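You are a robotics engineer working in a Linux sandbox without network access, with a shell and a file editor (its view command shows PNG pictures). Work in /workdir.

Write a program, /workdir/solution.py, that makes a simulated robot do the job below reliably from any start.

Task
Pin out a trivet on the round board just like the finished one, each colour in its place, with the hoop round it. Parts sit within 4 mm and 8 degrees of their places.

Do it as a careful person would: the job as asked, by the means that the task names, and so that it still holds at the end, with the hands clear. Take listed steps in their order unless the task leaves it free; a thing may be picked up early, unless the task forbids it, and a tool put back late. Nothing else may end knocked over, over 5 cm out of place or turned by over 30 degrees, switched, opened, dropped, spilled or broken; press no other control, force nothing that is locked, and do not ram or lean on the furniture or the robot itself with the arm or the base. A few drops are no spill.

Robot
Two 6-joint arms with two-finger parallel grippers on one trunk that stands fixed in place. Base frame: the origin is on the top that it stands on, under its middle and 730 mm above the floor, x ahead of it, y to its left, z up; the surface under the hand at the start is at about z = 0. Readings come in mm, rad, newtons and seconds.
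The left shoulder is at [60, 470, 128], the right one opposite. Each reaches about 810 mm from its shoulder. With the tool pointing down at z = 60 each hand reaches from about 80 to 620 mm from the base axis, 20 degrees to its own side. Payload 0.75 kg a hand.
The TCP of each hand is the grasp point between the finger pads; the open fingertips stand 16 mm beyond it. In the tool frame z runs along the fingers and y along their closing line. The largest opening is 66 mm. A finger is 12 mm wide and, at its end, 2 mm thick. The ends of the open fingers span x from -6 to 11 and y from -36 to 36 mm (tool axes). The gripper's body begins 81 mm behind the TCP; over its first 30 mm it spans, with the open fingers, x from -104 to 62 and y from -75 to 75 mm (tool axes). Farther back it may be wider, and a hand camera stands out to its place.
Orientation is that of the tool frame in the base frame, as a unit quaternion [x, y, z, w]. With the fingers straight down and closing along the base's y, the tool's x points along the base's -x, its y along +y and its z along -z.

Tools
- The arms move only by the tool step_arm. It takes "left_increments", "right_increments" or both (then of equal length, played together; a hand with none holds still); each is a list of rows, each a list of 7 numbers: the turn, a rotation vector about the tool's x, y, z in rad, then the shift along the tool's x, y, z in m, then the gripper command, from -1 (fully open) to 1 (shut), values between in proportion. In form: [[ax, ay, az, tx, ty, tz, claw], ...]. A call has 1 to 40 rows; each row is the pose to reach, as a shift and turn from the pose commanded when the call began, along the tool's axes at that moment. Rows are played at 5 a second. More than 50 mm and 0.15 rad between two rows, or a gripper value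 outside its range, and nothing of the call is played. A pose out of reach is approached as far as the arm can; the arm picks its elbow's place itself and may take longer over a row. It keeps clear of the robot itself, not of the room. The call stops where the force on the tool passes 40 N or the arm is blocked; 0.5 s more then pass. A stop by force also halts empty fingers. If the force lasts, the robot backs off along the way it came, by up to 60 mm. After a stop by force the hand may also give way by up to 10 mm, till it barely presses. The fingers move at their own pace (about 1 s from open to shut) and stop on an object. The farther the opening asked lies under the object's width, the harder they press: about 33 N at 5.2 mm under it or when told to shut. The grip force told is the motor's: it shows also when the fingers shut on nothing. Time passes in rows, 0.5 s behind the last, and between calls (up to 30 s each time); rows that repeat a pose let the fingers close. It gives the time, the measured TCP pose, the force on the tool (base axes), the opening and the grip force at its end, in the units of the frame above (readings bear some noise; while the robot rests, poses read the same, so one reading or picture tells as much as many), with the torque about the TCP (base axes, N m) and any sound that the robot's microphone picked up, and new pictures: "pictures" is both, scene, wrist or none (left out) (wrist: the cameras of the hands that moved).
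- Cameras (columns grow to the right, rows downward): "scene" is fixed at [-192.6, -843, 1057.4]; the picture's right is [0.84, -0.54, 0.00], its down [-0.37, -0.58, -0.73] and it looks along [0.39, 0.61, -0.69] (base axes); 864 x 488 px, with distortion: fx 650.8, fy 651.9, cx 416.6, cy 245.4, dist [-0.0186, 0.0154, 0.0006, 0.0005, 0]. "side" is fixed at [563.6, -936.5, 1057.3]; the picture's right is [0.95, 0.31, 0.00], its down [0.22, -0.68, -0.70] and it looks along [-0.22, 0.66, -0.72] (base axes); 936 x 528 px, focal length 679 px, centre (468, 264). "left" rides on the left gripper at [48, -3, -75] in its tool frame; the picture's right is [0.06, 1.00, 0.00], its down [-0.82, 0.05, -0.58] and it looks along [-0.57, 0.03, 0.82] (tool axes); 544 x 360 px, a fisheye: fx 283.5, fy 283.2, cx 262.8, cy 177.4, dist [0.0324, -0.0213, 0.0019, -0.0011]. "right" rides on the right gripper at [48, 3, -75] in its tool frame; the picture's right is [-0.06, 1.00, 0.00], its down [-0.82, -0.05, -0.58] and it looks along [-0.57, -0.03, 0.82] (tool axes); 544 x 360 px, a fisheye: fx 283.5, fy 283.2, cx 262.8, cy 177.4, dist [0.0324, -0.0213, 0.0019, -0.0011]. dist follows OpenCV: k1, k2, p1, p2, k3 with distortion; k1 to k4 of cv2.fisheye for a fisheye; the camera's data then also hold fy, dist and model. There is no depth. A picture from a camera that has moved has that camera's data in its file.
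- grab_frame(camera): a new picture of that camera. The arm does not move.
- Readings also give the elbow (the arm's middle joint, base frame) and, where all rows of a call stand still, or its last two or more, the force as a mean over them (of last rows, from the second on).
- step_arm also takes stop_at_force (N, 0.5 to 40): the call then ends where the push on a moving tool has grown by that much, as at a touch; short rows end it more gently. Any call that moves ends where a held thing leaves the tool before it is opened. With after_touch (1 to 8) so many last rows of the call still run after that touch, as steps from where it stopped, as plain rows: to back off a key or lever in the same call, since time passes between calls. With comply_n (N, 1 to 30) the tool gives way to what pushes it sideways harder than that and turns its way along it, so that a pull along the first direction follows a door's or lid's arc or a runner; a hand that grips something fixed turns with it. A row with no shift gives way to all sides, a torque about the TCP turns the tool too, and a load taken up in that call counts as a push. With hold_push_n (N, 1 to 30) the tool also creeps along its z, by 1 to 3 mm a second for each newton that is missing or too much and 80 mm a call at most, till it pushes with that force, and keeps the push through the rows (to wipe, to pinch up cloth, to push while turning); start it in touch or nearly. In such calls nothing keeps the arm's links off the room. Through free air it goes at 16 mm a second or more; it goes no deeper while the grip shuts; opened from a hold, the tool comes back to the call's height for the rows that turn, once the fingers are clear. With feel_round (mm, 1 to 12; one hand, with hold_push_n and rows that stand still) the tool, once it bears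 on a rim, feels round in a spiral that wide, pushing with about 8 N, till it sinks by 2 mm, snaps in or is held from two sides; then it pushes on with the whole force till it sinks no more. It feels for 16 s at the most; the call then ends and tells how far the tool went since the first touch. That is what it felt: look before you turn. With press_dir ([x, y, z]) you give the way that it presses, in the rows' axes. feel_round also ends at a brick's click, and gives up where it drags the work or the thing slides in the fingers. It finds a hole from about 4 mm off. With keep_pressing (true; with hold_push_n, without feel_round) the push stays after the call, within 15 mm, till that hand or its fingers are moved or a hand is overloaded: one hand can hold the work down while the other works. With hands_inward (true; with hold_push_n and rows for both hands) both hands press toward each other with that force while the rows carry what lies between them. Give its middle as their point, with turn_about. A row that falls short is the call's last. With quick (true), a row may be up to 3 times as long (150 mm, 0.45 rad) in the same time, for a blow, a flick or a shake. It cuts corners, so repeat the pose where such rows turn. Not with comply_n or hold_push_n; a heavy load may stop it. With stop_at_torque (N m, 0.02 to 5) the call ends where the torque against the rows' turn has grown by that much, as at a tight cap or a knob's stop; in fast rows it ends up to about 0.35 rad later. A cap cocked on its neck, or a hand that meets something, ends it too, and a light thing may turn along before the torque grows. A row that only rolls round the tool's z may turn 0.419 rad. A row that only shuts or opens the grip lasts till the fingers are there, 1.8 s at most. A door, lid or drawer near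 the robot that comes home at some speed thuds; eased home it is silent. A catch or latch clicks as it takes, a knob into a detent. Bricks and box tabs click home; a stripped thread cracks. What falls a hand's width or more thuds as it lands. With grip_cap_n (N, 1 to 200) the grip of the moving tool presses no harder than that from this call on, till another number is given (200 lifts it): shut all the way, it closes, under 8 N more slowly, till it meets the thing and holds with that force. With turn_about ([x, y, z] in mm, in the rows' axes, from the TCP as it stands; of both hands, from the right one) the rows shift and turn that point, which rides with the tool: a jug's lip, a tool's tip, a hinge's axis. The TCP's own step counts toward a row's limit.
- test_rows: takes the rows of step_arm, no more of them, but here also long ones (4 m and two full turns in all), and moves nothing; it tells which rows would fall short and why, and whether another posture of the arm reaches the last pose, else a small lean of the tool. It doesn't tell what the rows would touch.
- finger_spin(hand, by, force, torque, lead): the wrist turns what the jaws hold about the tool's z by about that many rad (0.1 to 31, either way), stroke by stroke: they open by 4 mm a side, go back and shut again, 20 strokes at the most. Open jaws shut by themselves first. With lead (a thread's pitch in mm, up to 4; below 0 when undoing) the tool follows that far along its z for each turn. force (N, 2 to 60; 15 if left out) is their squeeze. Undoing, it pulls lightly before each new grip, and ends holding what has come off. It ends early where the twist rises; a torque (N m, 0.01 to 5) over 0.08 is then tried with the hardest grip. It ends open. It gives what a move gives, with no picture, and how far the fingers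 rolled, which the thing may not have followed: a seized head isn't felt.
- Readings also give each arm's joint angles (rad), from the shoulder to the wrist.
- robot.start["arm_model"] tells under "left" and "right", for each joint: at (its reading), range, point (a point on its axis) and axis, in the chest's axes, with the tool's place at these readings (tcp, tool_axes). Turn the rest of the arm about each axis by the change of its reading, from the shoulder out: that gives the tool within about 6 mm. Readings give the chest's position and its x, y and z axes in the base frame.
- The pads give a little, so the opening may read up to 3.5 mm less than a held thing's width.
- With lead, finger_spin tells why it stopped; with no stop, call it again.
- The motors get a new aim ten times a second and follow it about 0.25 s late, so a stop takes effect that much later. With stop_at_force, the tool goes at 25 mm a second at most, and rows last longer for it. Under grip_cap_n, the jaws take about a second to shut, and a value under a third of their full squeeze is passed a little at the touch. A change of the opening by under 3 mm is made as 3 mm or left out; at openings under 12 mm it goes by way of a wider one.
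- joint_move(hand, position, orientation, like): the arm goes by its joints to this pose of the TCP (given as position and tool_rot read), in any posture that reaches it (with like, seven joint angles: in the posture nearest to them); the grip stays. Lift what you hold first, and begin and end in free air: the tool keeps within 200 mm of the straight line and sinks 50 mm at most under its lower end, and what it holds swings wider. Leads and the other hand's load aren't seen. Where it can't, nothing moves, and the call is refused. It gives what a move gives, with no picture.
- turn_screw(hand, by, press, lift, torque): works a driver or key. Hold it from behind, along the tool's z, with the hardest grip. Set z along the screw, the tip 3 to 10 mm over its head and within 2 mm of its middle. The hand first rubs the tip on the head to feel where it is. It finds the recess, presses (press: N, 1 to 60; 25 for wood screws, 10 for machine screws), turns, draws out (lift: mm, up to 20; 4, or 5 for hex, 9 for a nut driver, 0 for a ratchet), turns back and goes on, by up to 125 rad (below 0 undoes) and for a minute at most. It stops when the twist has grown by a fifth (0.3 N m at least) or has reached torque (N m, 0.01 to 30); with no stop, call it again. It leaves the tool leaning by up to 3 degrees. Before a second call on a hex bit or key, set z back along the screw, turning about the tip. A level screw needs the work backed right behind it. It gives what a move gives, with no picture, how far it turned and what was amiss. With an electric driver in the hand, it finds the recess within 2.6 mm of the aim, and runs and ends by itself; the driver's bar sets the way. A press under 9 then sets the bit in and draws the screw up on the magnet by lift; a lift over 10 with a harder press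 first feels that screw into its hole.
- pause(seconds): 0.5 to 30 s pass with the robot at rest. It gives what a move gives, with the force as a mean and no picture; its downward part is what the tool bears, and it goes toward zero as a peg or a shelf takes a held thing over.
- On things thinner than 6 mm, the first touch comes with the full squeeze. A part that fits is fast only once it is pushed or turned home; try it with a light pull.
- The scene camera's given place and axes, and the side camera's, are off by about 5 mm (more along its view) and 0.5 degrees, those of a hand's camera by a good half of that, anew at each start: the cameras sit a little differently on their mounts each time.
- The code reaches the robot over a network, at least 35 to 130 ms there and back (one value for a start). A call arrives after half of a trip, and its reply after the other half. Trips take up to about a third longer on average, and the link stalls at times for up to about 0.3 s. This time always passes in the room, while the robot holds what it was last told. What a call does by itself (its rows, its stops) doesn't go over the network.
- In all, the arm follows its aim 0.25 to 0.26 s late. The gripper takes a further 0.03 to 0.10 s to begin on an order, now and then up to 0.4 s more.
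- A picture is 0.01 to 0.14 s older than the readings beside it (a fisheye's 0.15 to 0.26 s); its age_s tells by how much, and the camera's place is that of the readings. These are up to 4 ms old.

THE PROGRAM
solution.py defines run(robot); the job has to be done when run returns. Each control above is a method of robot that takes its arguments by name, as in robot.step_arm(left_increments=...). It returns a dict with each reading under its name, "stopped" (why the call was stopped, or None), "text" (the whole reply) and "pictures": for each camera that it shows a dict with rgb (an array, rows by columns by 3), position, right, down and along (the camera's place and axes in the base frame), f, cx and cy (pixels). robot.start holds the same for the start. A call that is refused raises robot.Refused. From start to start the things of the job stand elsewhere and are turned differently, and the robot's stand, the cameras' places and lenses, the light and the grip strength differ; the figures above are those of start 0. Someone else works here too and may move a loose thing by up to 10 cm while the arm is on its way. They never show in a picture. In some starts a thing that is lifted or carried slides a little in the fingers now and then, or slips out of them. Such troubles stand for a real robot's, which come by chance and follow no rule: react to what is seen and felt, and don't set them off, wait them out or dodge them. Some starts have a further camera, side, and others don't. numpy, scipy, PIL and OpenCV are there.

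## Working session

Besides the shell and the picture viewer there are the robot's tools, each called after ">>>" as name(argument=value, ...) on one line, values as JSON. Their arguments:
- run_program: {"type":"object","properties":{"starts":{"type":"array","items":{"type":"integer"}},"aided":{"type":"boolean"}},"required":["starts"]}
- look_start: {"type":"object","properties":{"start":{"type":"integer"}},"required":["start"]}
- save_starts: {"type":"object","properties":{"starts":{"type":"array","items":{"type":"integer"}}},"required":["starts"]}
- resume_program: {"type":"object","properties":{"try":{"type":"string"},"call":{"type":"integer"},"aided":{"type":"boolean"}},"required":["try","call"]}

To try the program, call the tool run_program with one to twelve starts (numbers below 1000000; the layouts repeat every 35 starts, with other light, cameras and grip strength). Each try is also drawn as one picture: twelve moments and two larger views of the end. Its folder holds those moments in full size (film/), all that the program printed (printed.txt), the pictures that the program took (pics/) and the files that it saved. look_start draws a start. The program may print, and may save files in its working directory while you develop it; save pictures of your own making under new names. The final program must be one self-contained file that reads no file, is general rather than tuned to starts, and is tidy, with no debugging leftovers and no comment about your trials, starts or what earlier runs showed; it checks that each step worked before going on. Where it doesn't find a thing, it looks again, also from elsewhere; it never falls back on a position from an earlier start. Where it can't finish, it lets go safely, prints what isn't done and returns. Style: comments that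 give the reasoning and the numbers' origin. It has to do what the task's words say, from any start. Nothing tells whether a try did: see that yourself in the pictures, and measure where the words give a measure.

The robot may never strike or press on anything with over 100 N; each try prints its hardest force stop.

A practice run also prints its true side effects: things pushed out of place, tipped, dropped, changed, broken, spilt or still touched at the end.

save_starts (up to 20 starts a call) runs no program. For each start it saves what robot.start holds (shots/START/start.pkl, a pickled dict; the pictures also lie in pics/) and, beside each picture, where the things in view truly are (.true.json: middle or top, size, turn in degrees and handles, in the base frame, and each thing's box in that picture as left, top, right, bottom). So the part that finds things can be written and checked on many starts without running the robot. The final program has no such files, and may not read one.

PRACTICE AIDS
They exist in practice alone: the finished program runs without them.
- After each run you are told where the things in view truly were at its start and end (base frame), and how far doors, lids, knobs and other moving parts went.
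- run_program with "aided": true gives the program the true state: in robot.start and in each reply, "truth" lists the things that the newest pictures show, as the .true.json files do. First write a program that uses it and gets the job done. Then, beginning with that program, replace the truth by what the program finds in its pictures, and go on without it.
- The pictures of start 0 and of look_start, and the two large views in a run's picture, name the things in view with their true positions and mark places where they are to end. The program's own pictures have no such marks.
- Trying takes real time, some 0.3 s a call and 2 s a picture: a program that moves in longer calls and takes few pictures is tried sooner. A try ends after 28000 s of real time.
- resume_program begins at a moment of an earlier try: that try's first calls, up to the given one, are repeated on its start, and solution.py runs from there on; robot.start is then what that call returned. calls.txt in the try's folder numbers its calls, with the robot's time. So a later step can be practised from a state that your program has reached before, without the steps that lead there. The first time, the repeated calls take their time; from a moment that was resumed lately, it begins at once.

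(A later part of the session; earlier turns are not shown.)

```bash
cd /workdir; ls; cat src/p2_arm.py
```

```text
__pycache__
bak
cache
dev
pics
runs
shots
solution.py
src
start0
t.png
# ---------------------------------------------------------------- arms

JOINTS = [0, 1, 3, 4, 5, 6]     # the third of the seven readings belongs to no joint
# Measured by moving each joint to and fro: how far it trails its aim through friction, and how far it sags.
# The shoulder's figures hold with the hand 300 mm out, and grow in step with that lever.
FRICTION = np.array([2.2, 9.6, 4.2, 2.0, 3.5, 2.5]) * 1e-3
SAG = np.array([0, 12, 7, 0, 0, 0]) * 1e-3
EASY_POSTURE = np.array([0, 0.1, 1.45, 0, 1.6, 0])     # elbow bent and hand down: searches for a posture begin here
FULL_OPENING = 66.0
TIP = 16.0                      # the fingertips stand this far beyond the TCP
# Outline of one finger as the hand camera sees it: tool x, distance outward from the pad, tool z.
# It runs from the tip along the outer edge, round the knuckle and back along the inner edge.
FINGER_OUTLINE = np.array([[8.2, 0, 16], [8.2, 2.2, 16], [17.2, 22.7, -30], [28, 26, -45], [26.5, 32, -45],
                           [22.5, 36.5, -45], [3, 46.5, -45], [-15, 74, -56], [-100, 200, -56], [-100, 8, -58],
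                           [-20.8, 5.3, -36.5], [-1.6, 0, 16]])


class Arm:
    """One arm. Poses given to it and told by it are true ones: joint readings plus the calibrated offsets."""

    def __init__(self, robot, side):
        self.robot, self.side = robot, side
        start = robot.start
        model = start["arm_model"][side]
        chest, axes = np.array(start["chest position"], float), np.array(start["chest axes"], float)
        self.at = np.array(model["at"])[JOINTS]
        self.limits = np.array(model["range"])[JOINTS]
        self.points = np.array(model["point"])[JOINTS] @ axes + chest
        self.axes = unit(np.array(model["axis"])[JOINTS] @ axes)
        self.tcp = np.array(model["tcp"]) @ axes + chest
        self.tool = nearest_rotation((np.array(model["tool_axes"]) @ axes).T)
        self.shoulder = self.points[1]
        self.hand_length = norm(self.tcp - self.points[4])
        self.reach = norm(self.points[2] - self.shoulder) + norm(self.points[4] - self.points[2])
        self.offsets, self.shift = np.zeros(6), np.zeros(3)     # of the joints and of the arm's foot
        self.sights, self.calibration = [], np.zeros(15)
        self.read(start)
        self.aim = self.q.copy()            # the joints of the pose last commanded, in terms of readings
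        self.aim_known = False
        self.learnt = np.zeros((2, 6))      # what this arm's moves have shown to be amiss in its slack
        self.opening = FULL_OPENING         # asked of the fingers in every row; 0 shuts them on what is between them
        self.load, self.parked = None, False    # the load is a Part in tool axes
        reply = start if side in start["pictures"] else robot.grab_frame(camera=side)
        camera, (p, R) = View(reply["pictures"][side]), self.pose()
        self.mount = self.given_mount = (R.T @ (camera.p - p), R.T @ camera.R)
        # The fingers are a neutral black, so their tint is the light's and the camera's; the gains take it out.
        self.gains = np.ones(3, np.float32)
        fingers = camera.rgb[cv2.erode(self.view(reply).hidden, np.ones((15, 15), np.uint8)) > 0]
        tint = fingers[fingers.sum(1) <= max(250, np.median(fingers.sum(1)))].mean(0)
        self.gains = tint[1] / tint

    # Kinematics.

    def frames(self, q):
        """The TCP, the tool's axes, and each joint's point and axis at the joint angles q."""
        R, t, points, axes = np.eye(3), self.shift, [], []
        for point, axis, angle in zip(self.points, self.axes, q - self.at):
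            points.append(R @ point + t)
            axes.append(R @ axis)
            turn = rot(axis * angle)
            R, t = R @ turn, R @ (point - turn @ point) + t
        return R @ self.tcp + t, R @ self.tool, np.array(points), np.array(axes)

    def forward(self, q):
        return self.frames(q)[:2]

    def inverse(self, p, R, q):
        """Joint angles for the pose by Newton's method from q; None where it does not converge."""
        for _ in range(40):
            p1, R1, points, axes = self.frames(q)
            error = np.r_[p - p1, rotvec(R @ R1.T)]
            if norm(error[:3]) < 0.005 and norm(error[3:]) < 3e-5:
                return q
            step = np.linalg.lstsq(np.vstack([np.cross(axes, p1 - points).T, axes.T]), error, rcond=None)[0]
            q = q + step * min(1, 0.4 / np.abs(step).max())
        return None

    def posture(self, p, R):
        """Joint angles (elbow up) that hold the pose with room to spare for corrections, or None."""
        wrist = p - R[:, 2] * self.hand_length - self.shoulder - self.shift
        if norm(wrist) > self.reach - 7:
            return None
        q = EASY_POSTURE.copy()
        q[0] = wrap(bearing(wrist) - bearing(self.frames(q)[2][4] - self.shoulder)) * self.axes[0, 2]
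        roll = self.forward(q)[1].T @ R
        q[5] = wrap(q[5] + np.arctan2(roll[1, 0] - roll[0, 1], roll[0, 0] + roll[1, 1]) * (self.axes[5] @ self.tool[:, 2]))
        q = self.inverse(p, R, q)
        return q if q is not None and self.allows(q, 0.06) else None

    def allows(self, q, spare):
        """Whether the joints are in range; a nearly straight wrist (fifth joint) would spin its two roll joints."""
        read = q - self.offsets
        return (read > self.limits[:, 0] + spare).all() and (read < self.limits[:, 1] - spare).all() and read[4] > 0.19 + spare

    def pose(self):
        return self.forward(self.joints())

    def camera_pose(self, p, R):
        return p + R @ self.mount[0], R @ self.mount[1]

    # Readings and pictures.

    def read(self, reply):
        side = self.side
        coarse = np.array(reply[side + "_joint angles"], float)[JOINTS]
        # The TCP's reading is much finer than those of the joints, which come in steps of 0.1 degree.
        q = self.inverse(reply[side + "_position"] + self.shift, from_quaternion(reply[side + "_tool_rot"]), coarse)
        self.q = q if q is not None and np.abs(q - coarse).max() < 0.02 else coarse
        self.width, self.borne = float(reply[side + "_width"]), float(reply[side + "_contact_force"][2])

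    def view(self, reply):
        """The hand camera's picture, placed by the calibrated arm, with the fingers marked as hidden."""
        view = View(reply["pictures"][self.side])
        view.rgb = view.rgb * self.gains
        view.q, view.tool = self.q.copy(), self.pose()
        view.p, view.R = self.camera_pose(*view.tool)
        share = np.linspace(0, 1, 24)[:, None, None]
        outline = (FINGER_OUTLINE * (1 - share) + np.roll(FINGER_OUTLINE, -1, 0) * share).transpose(1, 0, 2).reshape(-1, 3)
        for side in (-1, 1):
            finger = (outline + [0, self.width / 2, 0]) * [1, side, 1]
            polygon = view.pixels((finger - self.mount[0]) @ self.mount[1]).round().astype(np.int32)
            cv2.fillPoly(view.hidden, [polygon], 1)
            cv2.polylines(view.hidden, [polygon], True, 1, 7)
        return view

    def look(self):
        reply = self.robot.grab_frame(camera=self.side)
        return self.view(reply)

    # Motion.

    def play(self, aims, look=False, **options):
        """Commands these joint aims, one row each, and keeps track of where the command then stands."""
        aims = list(aims) + [aims[-1]] * (2 if look else 0)     # the picture is 0.26 s old: stand still for it
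        reply, claw = None, float(1 - 2 * self.opening / FULL_OPENING)
        while aims:
            batch, aims = aims[:40], aims[40:]
            p0, R0 = self.forward(self.aim)
            rows = [[*map(float, rotvec(R0.T @ R)), *map(float, R0.T @ (p - p0) / 1000), claw]
                    for p, R in map(self.forward, batch)]
            if look and not aims:
                options["pictures"] = "wrist"
            try:
                reply = self.robot.step_arm(**{self.side + "_increments": rows}, **options)
            except self.robot.Refused as refusal:
                raise Trouble(f"the {self.side} arm refused a move: {refusal}")
            self.read(reply)
            self.aim = batch[-1].copy()
            # Friction and sag account for 0.04 rad; after a stop or a short row the command is about where the arm is.
            fell_short = any("out of reach" in key for key in reply) or np.abs(self.aim - self.q).max() > 0.09
            if reply["stopped"] or fell_short:
                self.aim, self.aim_known = self.q.copy(), False
                raise Trouble(f"the {self.side} arm was stopped: {reply['stopped'] or 'it fell short'}")
        return self.view(reply) if look else None

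    def fix_aim(self):
        """Rows count from the pose last commanded, which no reading tells; a move by the joints sets it outright."""
        p, R = self.forward(self.aim)
        try:
            reply = self.robot.joint_move(hand=self.side, position=list(map(float, p - self.shift)), orientation=quaternion(R),
                                          like=list(map(float, np.insert(self.aim, 2, 0))))
        except self.robot.Refused as refusal:
            raise Trouble(f"the {self.side} arm refused a move: {refusal}")
        self.read(reply)
        self.aim_known, self.learnt = True, np.zeros((2, 6))

    def slack(self, q):
        """How far each joint's aim has to be off its reading q for it to slide backward (first row) or forward."""
        p, _, points, axes = self.frames(q)
        lever = -np.cross(axes, (p + points[4]) / 2 - points)[:, 2]
        scale = np.where(np.arange(6) == 1, np.maximum(np.abs(lever) / 300, 0.5), 1)
        return (np.outer([-1, 1], FRICTION) - SAG * np.sign(lever)) * scale + self.learnt

    def learn(self, direction, gain):
        """A joint that has been driven one way rests at that end of its slack, give or take 0.003 rad."""
        error = np.clip(self.aim - self.q - self.slack(self.q), -0.008, 0.008)
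        # The other end moves along by half, as a wrong sag shifts both.
        change = gain * (error * (np.outer([-1, 1], direction) > 0)).sum(0)
        self.learnt = np.clip(self.learnt + change * (0.75 + 0.25 * np.outer([-1, 1], direction)), -0.015, 0.015)

    @staticmethod
    def shares(length, turn):
        """Parts of the way done after each row: 28 mm or 0.11 rad a row at most, easing in and out."""
        count = int(1.35 * max(length / 28, turn / 0.11)) + 2
        pace = np.minimum(1, np.sin(np.pi * (np.arange(count) + 0.5) / count) * 1.6)
        return np.cumsum(pace) / pace.sum()

    def line(self, q, p1, R1):
        """Joint angles along the straight way from the posture q to a pose; None if it leaves the arm's reach."""
        p0, R0 = self.forward(q)
        turn, path = rotvec(R0.T @ R1), []
        for share in self.shares(norm(p1 - p0), norm(turn)):
            q = self.inverse(p0 + (p1 - p0) * share, R0 @ rot(turn * share), q)
            if q is None:
                return None
            path.append(q)
        return path

    def swing(self, q0, q1):
        """Joint angles along the way on which all joints turn evenly; it never leaves their ranges."""
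        poses = [self.forward(q) for q in np.linspace(q0, q1, 7)]
        length = max(norm(b[0] - a[0]) for a, b in zip(poses, poses[1:])) * 6
        turn = max(norm(rotvec(a[1].T @ b[1])) for a, b in zip(poses, poses[1:])) * 6
        return [q0 + (q1 - q0) * share for share in self.shares(length, turn)]

    def joints(self):
        return self.q + self.offsets

    def follow(self, path, look=False):
        """Plays a path of true joint angles; each joint is led by its friction, the way it is going."""
        if path is None:
            raise Trouble(f"the {self.side} arm cannot reach its goal")
        q, (low, high) = self.q, self.slack(self.q)
        aims, direction = [], np.clip((2 * (self.aim - q) - low - high) / np.maximum(high - low, 0.001), -1, 1)
        for true in path:
            direction = np.clip(direction + (true - self.offsets - q) / 0.002, -1, 1)
            q = true - self.offsets
            low, high = self.slack(q)
            aims.append(q + (low + high + direction * (high - low)) / 2)
        view = self.play(aims, look)
        self.learn(np.trunc(direction), 0.25)
        return view

    def go(self, p, R, look=False):
        return self.follow(self.line(self.joints(), p, R), look)

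    def levers(self, q, point):
        """Where a point of the tool (tool axes) is, and how each of the first three joints moves it."""
        p, R, points, axes = self.frames(q)
        return p + R @ point, np.cross(axes[:3], p + R @ point - points[:3])

    def shifted(self, q, point, way):
        """The posture q with a point of the tool moved this way by the first three joints alone."""
        goal = self.levers(q, point)[0] + way
        for _ in range(3):
            at, levers = self.levers(q, point)
            q = q + np.r_[np.linalg.solve(levers.T, goal - at), 0, 0, 0]
        return q

    def nudge(self, point, goal):
        """A short move of a point of the tool by the first three joints: those of the wrist stick and jump."""
        at, levers = self.levers(self.joints(), point)
        step = self.shifted(self.joints(), point, goal - at) - self.joints()
        # A joint that has under 0.3 mm to add is left alone, as is its slack.
        direction = np.sign(step) * np.r_[np.abs(step[:3]) * norm(levers) > 0.3, 0, 0, 0]
        # The slack is taken up first; a joint that already pushes the right way keeps that push.
        low, high = self.slack(self.q)
        first = self.aim + direction * np.maximum(0, direction * (self.q + np.where(direction > 0, high, low) - self.aim))
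        count = int(np.clip(norm(goal - at) / 1.1, 1, 6))    # about 5 mm a second gives the steadiest way
        self.play([first + step * np.abs(direction) * k / count for k in range(count + 1)])
        self.learn(direction, 0.5)

    def place_of(self, point):
        p, R = self.pose()
        return p + R @ point

    def settle(self, point, goal, across, height, tries, press=False):
        """Nudges until the point is that close to the goal. Unless it may press, it stops just over what it meets."""
        for _ in range(tries):
            # In free air the joints' friction reads as an upward force of 7 N at most.
            if self.borne > 10 and not press:
                goal = np.r_[goal[:2], self.place_of(point)[2] + height + 0.2]
            error = goal - self.place_of(point)
            if norm(error[:2]) < across and abs(error[2]) < height:
                return
            self.nudge(point, goal)

    def grip(self, opening, look=False):
        """Moves the fingers alone. They need 1 s for their whole way, and up to 0.5 s to begin."""
        self.opening = min(opening, FULL_OPENING)
        return self.play([self.aim] * (4 + int(abs(self.opening - self.width) / FULL_OPENING * 5)), look)
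```

```bash
cd /workdir; cat runs/019_start743/calls.txt | cut -c1-300; cat runs/019_start743/printed.txt | cut -c1-300 | head -30; cat dev/trace.py; cat dev/mk.sh
```

```text
1 3.3 s step_arm
2 4.2 s joint_move
3 11.3 s step_arm
4 19.5 s step_arm
Stopping: the right arm was stopped: stopped in row 30 (right hand): the arm was blocked; the commanded pose is now the measured one.
While clearing away, the right arm was stopped: stopped in row 29 (right hand): the arm was blocked; the commanded pose is now the measured one.
Not done: no part has been placed.


# ======== development tracer (not part of the final program) ========
import pickle,time,traceback
np.set_printoptions(precision=1,suppress=True,linewidth=200)
class Log:
    def __init__(s): s.n=s.pics=0; s.f=open('log.pkl','wb') if 'TRACE' not in globals() else None
    def __len__(s): return s.n
    def append(s,e):
        s.n+=1; s.pics+=bool(e[2].get('pictures'))
        if s.f: pickle.dump(e,s.f); s.f.flush()
class Tap:
    def __init__(s,robot): s._r=robot; s.start=robot.start; s.Refused=robot.Refused; s.log=Log(); s.log.append(('start',{},robot.start)); s.truth=robot.start.get('truth'); s.t=0
    def __getattr__(s,n):
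        f=getattr(s._r,n)
        def call(**kw):
            if len(s.log)>MAXCALLS: raise SystemExit('dev abort')
            try: r=f(**kw)
            except s.Refused as e: s.log.append((n,kw,{'refused':str(e)})); raise
            s.log.append((n,kw,r)); s.t=r.get('time_s',s.t)
            if r.get('pictures'): s.truth=r.get('truth')
            if r.get('stopped') or any('reach' in k for k in r): T('   STOP',r.get('stopped'),[(k,r[k]) for k in r if 'reach' in k])
            return r
        return call
_tap=None; _out=None; MAXCALLS=900
def T(*a): print(f'{len(_tap.log)-1:4d} {_tap.t:6.0f}',*a,file=_out,flush=True)
def _true(part,c=None):
    c=part.centre if c is None else c
    xs=[x for x in (_tap.truth or []) if part.kind.name in x['name'] and norm(np.array(x['centre'])-c)<45]
    if not xs: return ''
    x=min(xs,key=lambda x:norm(np.array(x['centre'])-c)); return f"[true {x['name'].split()[0]} {x['centre']} t{x['tilt']}]"
def _d(p): return f'{p} {p.centre} t{p.tilt()/DEG:.0f} m{p.match:.2f} {_true(p)}' if p else 'None'
def _wrap(cls,name,after,before=None):
    f=cls.__dict__[name]; static=isinstance(f,staticmethod); f=f.__func__ if static else f
    def g(*a,**k):
        pre=before(*a,**k) if before else None
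        r=f(*a,**k); after(r,pre,*a,**k); return r
    setattr(cls,name,staticmethod(g) if static else g)
_wrap(Bench,'find_board_and_stand',lambda r,_,s:T('board',s.board.centre,'stand',s.stand.middle,f'{s.stand.yaw/DEG:.0f}'))
_wrap(Bench,'calibrate',lambda r,_,s,a:T('cal',a.side,len(a.sights),s.board.centre,f'{s.board.yaw/DEG:.1f}',a.offsets/DEG,a.shift,f'chi {np.sqrt(np.mean([x.misfit(a,s.board)**2 for x in a.sights])):.2f}'))
_wrap(Bench,'read_sample',lambda r,_,s:T('sample',''.join(c[0] for c in r),s.stand.middle,f'{s.stand.yaw/DEG:.0f}'))
_wrap(Bench,'notice',lambda r,_,s,v:T('   notice',' '.join(f'{p.colour[0]}{p.kind.name[0].upper()}{p.centre.round().astype(int).tolist()}{p.match:.2f}'.replace(' ','')+('' if _tap.truth is None or p.colour in _true(p) else '?FALSE') for p in r)))
_wrap(Bench,'inspect',lambda r,_,s,h:T('  inspect',h.centre,'->',_d(r)))
_wrap(Job,'fill',lambda r,_,s,seat:T('DONE' if seat in s.seated else 'FAILED',seat,_true(seat)),lambda s,seat:T('FILL',seat,seat.centre))
_wrap(Job,'plan_grasp',lambda r,_,s,p,seat:T('  grasp',r[0].side,'hold',r[2].centre,f'tilt {lean_for(r[2])[0]/DEG:.0f} turn {wrap(bearing(np.cross(r[0].forward(r[1])[1][:,1],UP))-bearing(p.centre-r[0].shoulder))/DEG:.0f}','direct' if r[3] else 'INDIRECT'))
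_wrap(Job,'check_load',lambda r,old,s,a,v,*k:T('   load',a.load.centre,np.array(lean_for(a.load))/DEG,f'm{a.load.match:.2f} sw{a.load.swell:.1f} w{a.width:.1f}','same' if old is a.load else 'new','at',a.load.placed(*a.pose()).centre,f't{a.load.placed(*a.pose()).tilt()/DEG:.0f}',_true(a.load,a.load.placed(*a.pose()).centre)),lambda s,a,*k:a.load)
_wrap(Job,'board_shift',lambda r,_,s,a,v,p:T('   shift',r))
_wrap(Arm,'settle',lambda r,n,a,p,g,*k,**kw:T('   settle',norm((a.place_of(p)-g)[:2])<k[0] and abs((a.place_of(p)-g)[2])<k[1],len(_tap.log)-n,a.place_of(p)-g,f'F{a.borne:.0f}'),lambda *a,**k:len(_tap.log))
_wrap(Bench,'travel',lambda r,_,s,a,g:T('   ARRIVE OFF',a.pose()[0]-a.forward(g)[0]) if norm(a.pose()[0]-a.forward(g)[0])>4 else None)
_wrap(Job,'insert',lambda r,_,s,a,seat:T('  insert',r))
_wrap(Job,'set_down',lambda r,_,s,a,seat:T('  SETDOWN',a.place_of(a.load.centre)))
_print=print
def print(*a,**k):
    if 'file' not in k and _out: T('  TROUBLE' if 'pinned out' not in str(a[0]) else '',*a)
    _print(*a,**k)
def _shows(r,_,s,v,seat):
    p=seat.fit(v,doubt([1,1,1.5],.07),(5,3,2)); T('   shows' if r else '   NOSHOW',seat,p.centre-seat.centre,f't{p.tilt()/DEG:.0f} m{p.match:.2f} s{p.seen:.2f}',p.colour_seen(v),_true(p))
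_wrap(Job,'shows',_shows)
_run=run
def run(robot):
    global _tap,_out
    _tap=Tap(robot); _out=open(TRACE if 'TRACE' in globals() else 'trace.txt','w'); t=time.time(); c=time.process_time()
    try: _run(_tap)
    except Exception: T(traceback.format_exc()); raise
    finally:
        T(f'END real {time.time()-t:.0f}s cpu {time.process_time()-c:.0f}s pictures',_tap.log.pics)
#!/bin/sh
cd /workdir; if [ "$1" = final ]; then cat src/p[1-9]*.py > solution.py; else cat src/p[1-9]*.py dev/trace.py > solution.py; fi; python -m py_compile solution.py && wc -l solution.py
```

```bash
cd /workdir; cat src/p1_base.py; cat src/p6_bench.py
```

```text
"""Pin out a trivet on the round board like the finished one, and lay the hoop round it.

All lengths are in mm and all angles in rad; places are in the base frame unless a name says otherwise.
"""
import collections
import itertools

import cv2
import numpy as np

UP = np.array([0.0, 0.0, 1.0])
DEG = np.pi / 180


class Trouble(Exception):
    """A step did not work out; the message says which."""


SETBACKS = (Trouble, ValueError, cv2.error)     # the last two come from a fit that a picture leaves without a solution


# ---------------------------------------------------------------- geometry

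def rot(vector):
    return cv2.Rodrigues(np.asarray(vector, float))[0]


def rotvec(R):
    return cv2.Rodrigues(np.ascontiguousarray(R))[0].ravel()


def nearest_rotation(M):
    u, _, v = np.linalg.svd(M)
    return u @ v


def from_quaternion(q):
    q = np.asarray(q, float)
    return rot(unit(q[:3]) * 2 * np.arctan2(norm(q[:3]), q[3]))


def quaternion(R):
    vector = rotvec(R)
    return [*map(float, unit(vector) * np.sin(norm(vector) / 2)), float(np.cos(norm(vector) / 2))]


def norm(v):
    return np.linalg.norm(v, axis=-1)


def unit(v):
    v = np.asarray(v, float)
    return v / (norm(v)[..., None] + 1e-12)


def wrap(angle):
    return (angle + np.pi) % (2 * np.pi) - np.pi


def heading(angle):
    return np.stack([np.cos(angle), np.sin(angle), np.zeros_like(angle, float)], -1)


def bearing(v):
    return np.arctan2(v[..., 1], v[..., 0])


def turn_between(a, b):
    """The shortest rotation that takes direction a to direction b."""
    axis = np.cross(a, b)
    return rot(unit(axis) * np.arctan2(norm(axis), np.dot(a, b)))


def pointing(yaw, tilt=0.0, roll=0.0):
    """Tool axes with the fingers down and the camera looking along yaw; tilt swings the fingertips that way."""
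    return rot([0, 0, yaw]) @ rot([0, -tilt, 0]) @ rot([roll, 0, 0]) @ np.diag([-1.0, 1.0, -1.0])


def solve(misfit, x, scale, rounds=5):
    """Least squares by Gauss and Newton from x; a misfit beyond scale counts for less.

    Returns x, its information matrix and the misfits.
    """
    for _ in range(rounds):
        error = misfit(x)
        slopes = np.array([misfit(x + step) - error for step in np.eye(len(x)) * 1e-4]).T / 1e-4
        step = np.zeros(len(x))
        for _ in range(8):
            weighted = slopes.T / np.hypot(1, (error + slopes @ step) / scale) ** 1.5
            information = weighted @ slopes + 1e-9 * np.eye(len(x))
            step = np.linalg.solve(information, -weighted @ error)
        x = x + step
        if np.abs(step).max() < 0.01:
            break
    return x, information, misfit(x)


# ---------------------------------------------------------------- pictures

def sample(image, uv):
    """The image's values at the pixels uv; NaN outside it."""
    flat = np.nan_to_num(np.asarray(uv, np.float32), nan=-9).reshape(-1, uv.shape[-2], 2)
    out = cv2.remap(image, flat[..., 0], flat[..., 1], cv2.INTER_LINEAR,
                    borderMode=cv2.BORDER_CONSTANT, borderValue=(np.nan,) * 4)
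    return out.reshape(uv.shape[:-1] + image.shape[2:])


def peaks(score):
    """For each row: where it is greatest, to a fraction of a sample, and that value."""
    k = np.clip(score.argmax(1), 1, score.shape[1] - 2)
    before, top, after = (score[np.arange(len(k)), k + d] for d in (-1, 0, 1))
    return k + np.clip(0.5 * (before - after) / np.minimum(before - 2 * top + after, -1e-6), -1, 1), top


class View:
    """One picture with its camera's place p and axes R (columns: right, down, along)."""

    def __init__(self, picture):
        self.rgb = np.asarray(picture["rgb"]).astype(np.float32)
        self.p = np.array(picture["position"], float)
        self.R = nearest_rotation(np.array([picture["right"], picture["down"], picture["along"]], float).T)
        self.f = np.array([picture["f"], picture.get("fy", picture["f"])], float)
        self.c = np.array([picture["cx"], picture["cy"]], float)
        self.fisheye = picture.get("model") == "fisheye"
        self.k = np.array(picture.get("dist", np.zeros(5)), float)
        self.hidden = np.zeros(self.rgb.shape[:2], np.uint8)

    def pixels(self, Q):
        """Pixels of points given in the camera's own axes (OpenCV's lens models)."""
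        k = self.k
        if self.fisheye:
            r = np.hypot(Q[..., 0], Q[..., 1]) + 1e-9
            t = np.arctan2(r, Q[..., 2])
            t2 = np.minimum(t * t, 2.0)     # the polynomial folds back beyond the picture's corners
            bent = t * (1 + t2 * (k[0] + t2 * (k[1] + t2 * (k[2] + t2 * k[3]))))
            return Q[..., :2] * (bent / r)[..., None] * self.f + self.c
        depth = np.maximum(Q[..., 2], 1e-3)
        x, y = Q[..., 0] / depth, Q[..., 1] / depth
        r2 = np.minimum(x * x + y * y, 2.0)
        g = 1 + r2 * (k[0] + r2 * (k[1] + r2 * k[4]))
        return np.stack([x * g + 2 * k[2] * x * y + k[3] * (r2 + 2 * x * x),
                         y * g + k[2] * (r2 + 2 * y * y) + 2 * k[3] * x * y], -1) * self.f + self.c

    def project(self, P):
        return self.pixels((np.asarray(P, float) - self.p) @ self.R)

    def rays(self, uv):
        want = (np.asarray(uv, float) - self.c) / self.f
        m = want.copy()
        for _ in range(7):
            if self.fisheye:
                t = norm(m)[..., None] + 1e-9
                Q = np.concatenate([m * np.sin(t) / t, np.cos(t)], -1)
            else:
                Q = np.concatenate([m, np.ones_like(m[..., :1])], -1)
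            m = m + want - (self.pixels(Q) - self.c) / self.f
        return unit(Q) @ self.R.T

    def at_height(self, uv, z):
        d = self.rays(uv)
        return self.p + d * ((z - self.p[2]) / np.minimum(d[..., 2], -1e-3))[..., None]

    def cover(self, points, margin=2):
        """Marks the convex outline of these points as showing something else than is looked for."""
        points = points[(points - self.p) @ self.R[:, 2] > 0]
        if len(points):
            hull = cv2.convexHull(np.clip(self.project(points), -3000, 3000).round().astype(np.int32))
            cv2.fillConvexPoly(self.hidden, hull, 1)
            cv2.polylines(self.hidden, [hull], True, 1, 2 * margin)

    def visible(self, blur=0.7):
        """The picture with its grain smoothed and NaN where it is hidden."""
        image = cv2.GaussianBlur(self.rgb, (0, 0), blur)
        image[self.hidden > 0] = np.nan
        return image

    def moved(self, step, pivot):
        """The same picture with the camera shifted by step[:3] and turned by step[3:] about the pivot."""
        view = self.copy(False)
        turn = rot(step[3:])
        view.p, view.R = pivot + step[:3] + turn @ (self.p - pivot), turn @ self.R
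        return view

    def copy(self, own_mask=True):
        view = object.__new__(View)
        view.__dict__.update(self.__dict__)
        if own_mask:
            view.hidden = self.hidden.copy()
        return view


# ---------------------------------------------------------------- getting about and looking

# (radius, top) of the robot's mast and of an arm's foot as the fixed cameras show them, with 10 mm to spare.
MAST, FOOT = [(60, 60), (50, 125), (35, 600)], [(113, 25), (75, 200)]
CRUISE = 58.0       # fingertips and load travel this high: 20 mm over the pins, and what slips out falls little
MARGINS = [-6, 0, 4, 8, 16, 28]     # grades of clearance; the first stands for none
SIGHT = unit([-0.36, 0, 0.93])      # from the hand camera past the fingertips, in tool axes
LOW_WOOD, LOW_PINS = 11.0, 21.0     # the height of the boards that the parts come on, and of the pins in the strip
# Views of the board that tell the joints' errors apart, the farthest first: yaw, tilt, roll (degrees), distance.
CALIBRATION_VIEWS = [(0, 0, 0, 210), (0, 30, -10, 170), (50, 10, 0, 140), (50, 30, 10, 110),
                     (15, -10, 0, 110), (0, 10, -10, 85), (-30, 25, 0, 100), (-30, -5, 10, 150)]


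def level(v):
    return v * np.array([1.0, 1.0, 0.0])


def find_way(arm, start, end, passable):
    """Postures from start to end, all of them passable; None if there seem to be none.

    Unless the direct swing will do, trees of random short moves grow from both ends till a swing joins them.
    """
    def clear(a, b):
        return b is not None and bool(passable(b)) and all(map(passable, arm.swing(a, b)))

    stops, trees, dice = [start, end] * clear(start, end), ([[start]], [[end]]), np.random.default_rng(0)
    for k in range(600):
        if stops:
            for skipped in range(len(stops) - 2, 0, -1):
                if clear(stops[skipped - 1], stops[skipped + 1]):
                    del stops[skipped]
            return [q for a, b in zip(stops, stops[1:]) for q in arm.swing(a, b)]
        own, other = trees[k % 2], trees[1 - k % 2]
        branch = own[dice.integers(len(own))]
        p, R = arm.forward(branch[-1])
        shift, turn = dice.normal(size=(2, 3)) * [[90, 90, 40], [0.15, 0.15, 0.6]] * dice.uniform(0.3, 1)
        q = arm.inverse(p + level(shift) + abs(shift[2]) * UP, rot(turn) @ R, branch[-1])
        if clear(branch[-1], q):
            own.append(branch + [q])
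            rest = min(other, key=lambda rest: norm(rest[-1] - q))
            stops = (own[-1] + rest[::-1])[::-1 if k % 2 else 1] * clear(q, rest[-1])
    return None


class Bench:
    """The arms and all that they have seen of the table."""

    def __init__(self, robot):
        self.robot = robot
        self.arms = [Arm(robot, side) for side in ("left", "right")]
        self.posts = [(np.zeros(3), *post) for post in MAST] + [(level(arm.shoulder), *post) for arm in self.arms for post in FOOT]
        self.board, self.mishaps = None, 0
        self.loose, self.seated, self.ruled_out, self.brass = [], [], [], []
        self.wood = np.full(Heights.SHAPE, np.nan)      # 1 where wood showed last, 0 where the table did
        self.map_room(None)

    def map_room(self, stand):
        self.stand, self.tall = stand, Heights()
        x, y = np.moveaxis(Heights.places(), -1, 0)
        self.tall.top[(x > 740) | (np.abs(y) > 590)] = 600      # the walls and the next table's things
        for post in self.posts:
            self.tall.post(*post)
        if stand:
            self.tall.add_stand(stand)

    def obstacles(self, target=None):
        """The heights of everything known but the target."""
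        others, wood = self.seated + self.loose, self.wood > 0
        if target:
            others = [part for part in others if part.kind is not target.kind or norm(part.centre - target.centre) > 9]
            # A cream or striped part may itself have passed for wood; seen aslant, the hoop's wall spreads by 16 mm.
            off = norm(Heights.places() - target.centre[:2])
            wood &= np.abs(off - HOOP_WALL) > 16 if target.kind is HOOP else off > target.kind.radius + 4
        heights = Heights(np.maximum(self.tall.top, np.where(wood, LOW_WOOD, -1).astype(np.float32)))
        for spot in self.brass:
            heights.post(spot, 1, LOW_PINS)
        heights.post(self.board.centre, BOARD_RADIUS, BOARD_HEIGHT)
        for pin in self.board.world(PINS):
            heights.post(pin, PIN_RADIUS + 0.5, BOARD_HEIGHT + PIN_HEIGHT)
        for part in others:
            heights.add_part(part)
        return heights

    # Getting about.

    @staticmethod
    def shape(load):
        return np.vstack([HAND, TIPS] + ([load.bulk()] if load else []))

    @staticmethod
    def shoulder_gap(arm, q):
        """The robot stops a hand that comes within 96 mm of its shoulder; the camera may come 26 mm closer."""
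        p, R = arm.forward(q)
        return (norm(p + HAND @ R.T - arm.shoulder) + 26 * (HAND[:, 0] > 25)).min()

    def room(self, arm, q, shoulder_gap=103):
        """The grade of clearance between the tall things and the forearm, hand and load in this posture."""
        if self.shoulder_gap(arm, q) < shoulder_gap:
            return MARGINS[0]
        p, R = arm.forward(q)
        P = np.vstack([p + self.shape(arm.load) @ R.T, forearm_points(arm, q)])
        P[:, 2] = np.maximum(P[:, 2], 5)
        return next((margin for margin in MARGINS[:0:-1] if self.tall.gap(P, margin) > 3), MARGINS[0])

    def rise(self, p, R, load):
        return CRUISE - p[2] - (self.shape(load) @ R[2]).min()

    def climb(self, arm, q):
        """The way up from this posture to cruising height; at full stretch it leans toward the shoulder."""
        p, R = arm.forward(q)
        rise = self.rise(p, R, arm.load)
        if rise < 2:
            return [q]
        for lean in (0, 0.5):
            path = arm.line(q, p + rise * (UP + lean * unit(level(arm.shoulder - p))), R)
            if path:
                return [q] + path
        raise Trouble(f"the {arm.side} arm cannot rise from there")

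    @staticmethod
    def home(arm):
        """Beside the work, where the arm hides nothing from the fixed cameras and is out of the other's way."""
        return arm.posture(level(arm.shoulder) + [200, 0, 220], pointing(0))

    def route(self, arm, goal):
        """Up, across and down to the posture goal; None if there is no such posture or no clear way."""
        if goal is None:
            return None
        up, down = self.climb(arm, arm.joints()), self.climb(arm, goal)[::-1]
        ends = [(arm.forward(q)[0], self.room(arm, q, 0)) for q in (up[-1], down[0])]
        gap = min(101, *(self.shoulder_gap(arm, q) - 1 for q in (up[-1], down[0])))
        ceiling = max(370, *(at[2] + 30 for at, _ in ends))

        def passable(q):
            """High enough, hand down, and with the margin; toward its ends a way need be no clearer than they."""
            p, R = arm.forward(q)
            wanted = min(margin, *(room + 0.12 * norm(p - at) for at, room in ends))
            return (self.rise(p, R, arm.load) < 9 and p[2] < ceiling and R[2, 2] < -0.55 and arm.allows(q, 0) and
                    self.shoulder_gap(arm, q) > gap and self.room(arm, q, 0) >= max(m for m in MARGINS if m <= wanted))

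        for margin in (16, 8):
            across = find_way(arm, up[-1], down[0], passable)
            if across:
                return up[1:] + across + down[1:]
        return None

    def park(self, arm):
        if not arm.parked:
            arm.follow(self.route(arm, self.home(arm)))
            arm.parked = True
        if not arm.aim_known:
            arm.fix_aim()

    def travel(self, arm, goal):
        """Goes to the posture goal, with the other arm out of the way, and returns the view from there."""
        for other in self.arms:
            if other is not arm or not arm.aim_known:
                self.park(other)
        path = self.route(arm, goal)
        arm.parked = arm.parked and path is None
        return arm.follow(path, look=True)

    # Looking.

    def look_from(self, arm, q):
        """The view from the posture q; None if the arm does not get there. The third mishap in a row is passed on."""
        try:
            if self.route(arm, q):
                arm.opening = FULL_OPENING
                view, self.mishaps = self.travel(arm, q), 0
                return view
        except Trouble as trouble:
            self.mishaps += 1
            if self.mishaps >= 3:
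                raise
            print(f"Looking from elsewhere: {trouble}.")
        return None

    def viewpoint(self, arm, spot, R, distance):
        """The posture that shows the spot from so far off, if it is clear and nothing tall is in the line of sight."""
        q = arm.posture(spot - R @ (SIGHT * distance + arm.mount[0]), R)
        if q is None or self.rise(*arm.forward(q), None) > 10 or self.room(arm, q) < 16:
            return None
        return q if self.tall.gap(spot - np.outer(np.arange(40, distance, 8), R @ SIGHT), 4) > 0 else None

    def views_of(self, spot, distance, turn=0.0):
        """Looks at the spot from the handiest side, then from others that differ from all before by 28 degrees."""
        def effort(option):
            arm, yaw, tilt = option
            return ((yaw - turn) / 70) ** 2 + (tilt / 22) ** 2 + 0.6 * arm.parked + ((norm(spot - arm.shoulder) - 350) / 250) ** 2

        options, sights = list(itertools.product(self.arms, range(-120, 121, 30), (-25, -10, 5, 20, 35))), []
        while options:
            options.sort(key=effort, reverse=True)
            arm, yaw, tilt = options.pop()
            R = pointing(bearing(spot - arm.shoulder) + yaw * DEG, tilt * DEG)
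            if all(sight @ R @ SIGHT < np.cos(28 * DEG) for sight in sights):
                view = self.look_from(arm, self.viewpoint(arm, spot, R, distance))
                if view:
                    sights.append(R @ SIGHT)
                    yield view

    def by_board(self, view, parts=()):
        """The view with its camera placed by the board's rim, pins and screws, where these parts leave them open."""
        masked = view.copy()
        for part in [*self.seated, *self.loose, *parts]:
            if part.kind is not HOOP:
                masked.cover(part.bulk(), 3)
        # The calibrated arm is good to about 1 mm and 0.25 degrees here.
        placed = self.board.locate_camera(masked, (5, 3), (1, 0.25 * DEG))[0]
        placed.hidden = view.hidden
        return placed

    def notice(self, view):
        """Brings the loose parts and the map of wood up to date with this view, and returns the parts that it shows."""
        view = view.copy()
        view.cover(self.stand.outline(), 5)
        for centre, radius, top in self.posts:
            for z in np.arange(0, top, 40):
                view.cover(centre + np.vstack([ring(radius - 5, z), ring(radius - 5, min(z + 40, top))]))
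        # Parts lie on the table or on boards and pedestals up to 22 mm high.
        guesses = spot_discs(view, BEAD, 12) + spot_discs(view, ROSETTE, 18) + spot_hoop(view, HOOP.half)
        found = []
        for part in guesses:
            likely = part.kind is HOOP or part.colour_seen(view)
            if likely and not any(part.near(other, view) for other in self.seated + self.ruled_out):
                part = part.study([view])
                part.colour = part.colour_seen(view)
                sound = part.colour and part.match > part.kind.sure - 0.14 and part.seen > 0.5
                if sound and not any(part.near(other, view) for other in self.seated + found):
                    found.append(part)
        self.loose = [old for old in self.loose if not (any(old.near(new, view) for new in found) or old.gone(view))] + found
        for part in found + self.seated:
            view.cover(part.bulk(), 4)
        view.cover(self.board.centre + np.vstack([ring(BOARD_RADIUS, z, 36) for z in (0, -BOARD_HEIGHT)]), 3)
        cells = np.dstack([Heights.places(), np.full(Heights.SHAPE, LOW_WOOD - 2)])
        warm = warmth(sample(view.visible(), view.project(cells)))
        shown = np.isfinite(warm) & (unit(cells - view.p)[..., 2] < -0.65)
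        self.wood[shown] = warm[shown] > 0.07
        return found

    def survey(self, spot, turn=0.0, distance=330):
        for view in itertools.islice(self.views_of(level(spot), distance, turn), 1):
            self.notice(view)

    def inspect(self, hint):
        """The exact pose of a part that was last seen here, from two sides; None if it is not there."""
        self.loose = [part for part in self.loose if part is not hint]
        views, part = [], hint
        for view in itertools.islice(self.views_of(hint.centre, 300 if hint.kind is HOOP else 175), 3):
            if self.on_board(hint):
                view = self.by_board(view, [hint])
            same = [other for other in self.notice(view)
                    if other.alike(hint) and norm(other.centre - hint.centre) < 35 + 1.2 * hint.kind.radius]
            if same:
                part = min(same, key=lambda other: norm(other.centre - part.centre))
                self.loose.remove(part)
            views.append(view)
            if len(views) > 1:
                best = max((part.study(pair) for pair in itertools.combinations(views, 2)), key=lambda fit: fit.match)
                colours = list(filter(None, map(best.colour_seen, views)))
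                if best.match > hint.kind.sure - 0.22 * bool(colours) and 2 * colours.count(hint.colour) >= len(colours):
                    self.brass = [spot for view in views for spot in self.brass_beside(best, view)]
                    return self.at_rest(best)
        self.ruled_out.append(part)
        return None

    def brass_beside(self, part, view):
        """Spots round a low part where a pin shows: green exceeds blue by 0.38 of their sum there, on wood by 0.22."""
        if part.kind is HOOP or self.on_board(part) or part.bulk()[:, 2].min() > LOW_WOOD + 4:
            return []
        view, reach = view.copy(), part.kind.radius + 22
        view.cover(part.bulk(), 1)
        spots = level(part.centre) + block((-reach, -reach, 0), (reach, reach, 0), 1) + UP * (LOW_WOOD + LOW_PINS) / 2
        _, green, blue = sample(view.visible(0.5), view.project(spots)).T
        return spots[(green - blue) / (green + blue + 20) > 0.29]

    def on_board(self, part):
        return norm(level(part.centre - self.board.centre)) < BOARD_RADIUS

    def at_rest(self, part):
        """A part that stands about upright at about the height of a known surface is taken to stand on it."""
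        floors = [BOARD_HEIGHT, BOARD_HEIGHT + 2 * ROSETTE.half] if self.on_board(part) else [0, 10, 22]
        drop = min((floor + part.kind.half - part.centre[2] for floor in floors), key=abs)
        if abs(drop) > 3.5 or part.tilt() > {BEAD: 14, ROSETTE: 6, HOOP: 2}[part.kind] * DEG:
            return part
        upright = rotvec(turn_between(part.axis, UP * np.sign(part.axis[2])))
        return part.told([2, 3, 4], [drop, *upright[:2]], [0.4, 0.003, 0.003])

    # Taking stock.

    def overviews(self):
        """The fixed cameras' pictures, then the hand cameras' from above the stand's top."""
        for camera in ("scene", "side"):
            if camera in self.robot.start["pictures"]:
                yield View(self.robot.grab_frame(camera=camera)["pictures"][camera])
        for tilt, arm, azimuth in itertools.product((15, 30), self.arms, (65, 40)):
            azimuth *= -np.sign(arm.shoulder[1]) * DEG
            p = level(arm.shoulder) + 330 * heading(azimuth) + 300 * UP
            yield self.look_from(arm, arm.posture(p, pointing(azimuth, tilt * DEG)))

    def find_board_and_stand(self):
        best = 0
        for view in filter(None, self.overviews()):
            if not self.stand:
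                self.map_room(find_stand(view, 30))
            score, place = board_candidates(view)[0]
            if score > best:
                best, self.board = score, Board(place)
            # The whole disc scores near 1, the square stock board near 0.5.
            if self.stand and best > 0.7:
                return
        if not self.stand or best < 0.55:
            raise Trouble("the finished trivet or the round board was not found")

    def calibrate(self, arm):
        """The motors' readings are off by degrees, so the arm learns its true pose from pictures of the empty board."""
        outward = -np.sign(arm.shoulder[1])
        for yaw, tilt, roll, distance in CALIBRATION_VIEWS:
            R = pointing(bearing(self.board.centre - arm.shoulder) - outward * yaw * DEG, tilt * DEG, roll * DEG)
            q = arm.posture(self.board.centre - R @ SIGHT * distance, R)
            # Without a first sight the hand may be some centimetres off, and stays well away.
            safe = q is not None and self.room(arm, q) >= 16 and (distance >= 140 or arm.sights)
            view, board = safe and self.look_from(arm, q), Board(self.board.centre, self.board.yaw)
            if not view:
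                continue
            if not arm.sights:
                board.centre = min((place for _, place in board_candidates(view)), key=lambda place: norm(place - board.centre))
            view, _ = board.locate_camera(view, (25, 15), (15, 3 * DEG))
            board.yaw += board.turn_seen(view)
            view, spots = board.locate_camera(view, (10, 5, 3, 3), (15, 5 * DEG))
            if spots >= 6:
                arm.sights.append(Sight(view, board))
                calibrate(self.arms, self.board)
        if len(arm.sights) < 3:
            raise Trouble(f"the {arm.side} hand's camera did not make out the board's pins")

    def read_sample(self):
        """The colour on each pin of the finished trivet, by the votes of views from its front; a lead of two is enough."""
        votes = [collections.Counter() for _ in PINS]
        arms = sorted(self.arms, key=lambda arm: arm.parked)
        for distance, arm, yaw, tilt in itertools.product((260, 320, 210), arms, (0, 20, -20, 40, -40), (30, 15, 40)):
            R = pointing(self.stand.yaw + yaw * DEG, tilt * DEG)
            view = self.look_from(arm, self.viewpoint(arm, self.stand.middle + 40 * self.stand.R[:, 2], R, distance))
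            stand = view and find_stand(view, 8)
            if stand:
                self.map_room(stand)
                for vote, colour in zip(votes, stand.pattern(view)):
                    vote.update([colour] if colour else [])
                if all(vote and 2 * max(vote.values()) - sum(vote.values()) >= 2 for vote in votes):
                    break
        if not all(votes):
            raise Trouble("the finished trivet's colours could not be read")
        return [max(vote, key=vote.get) for vote in votes]
```

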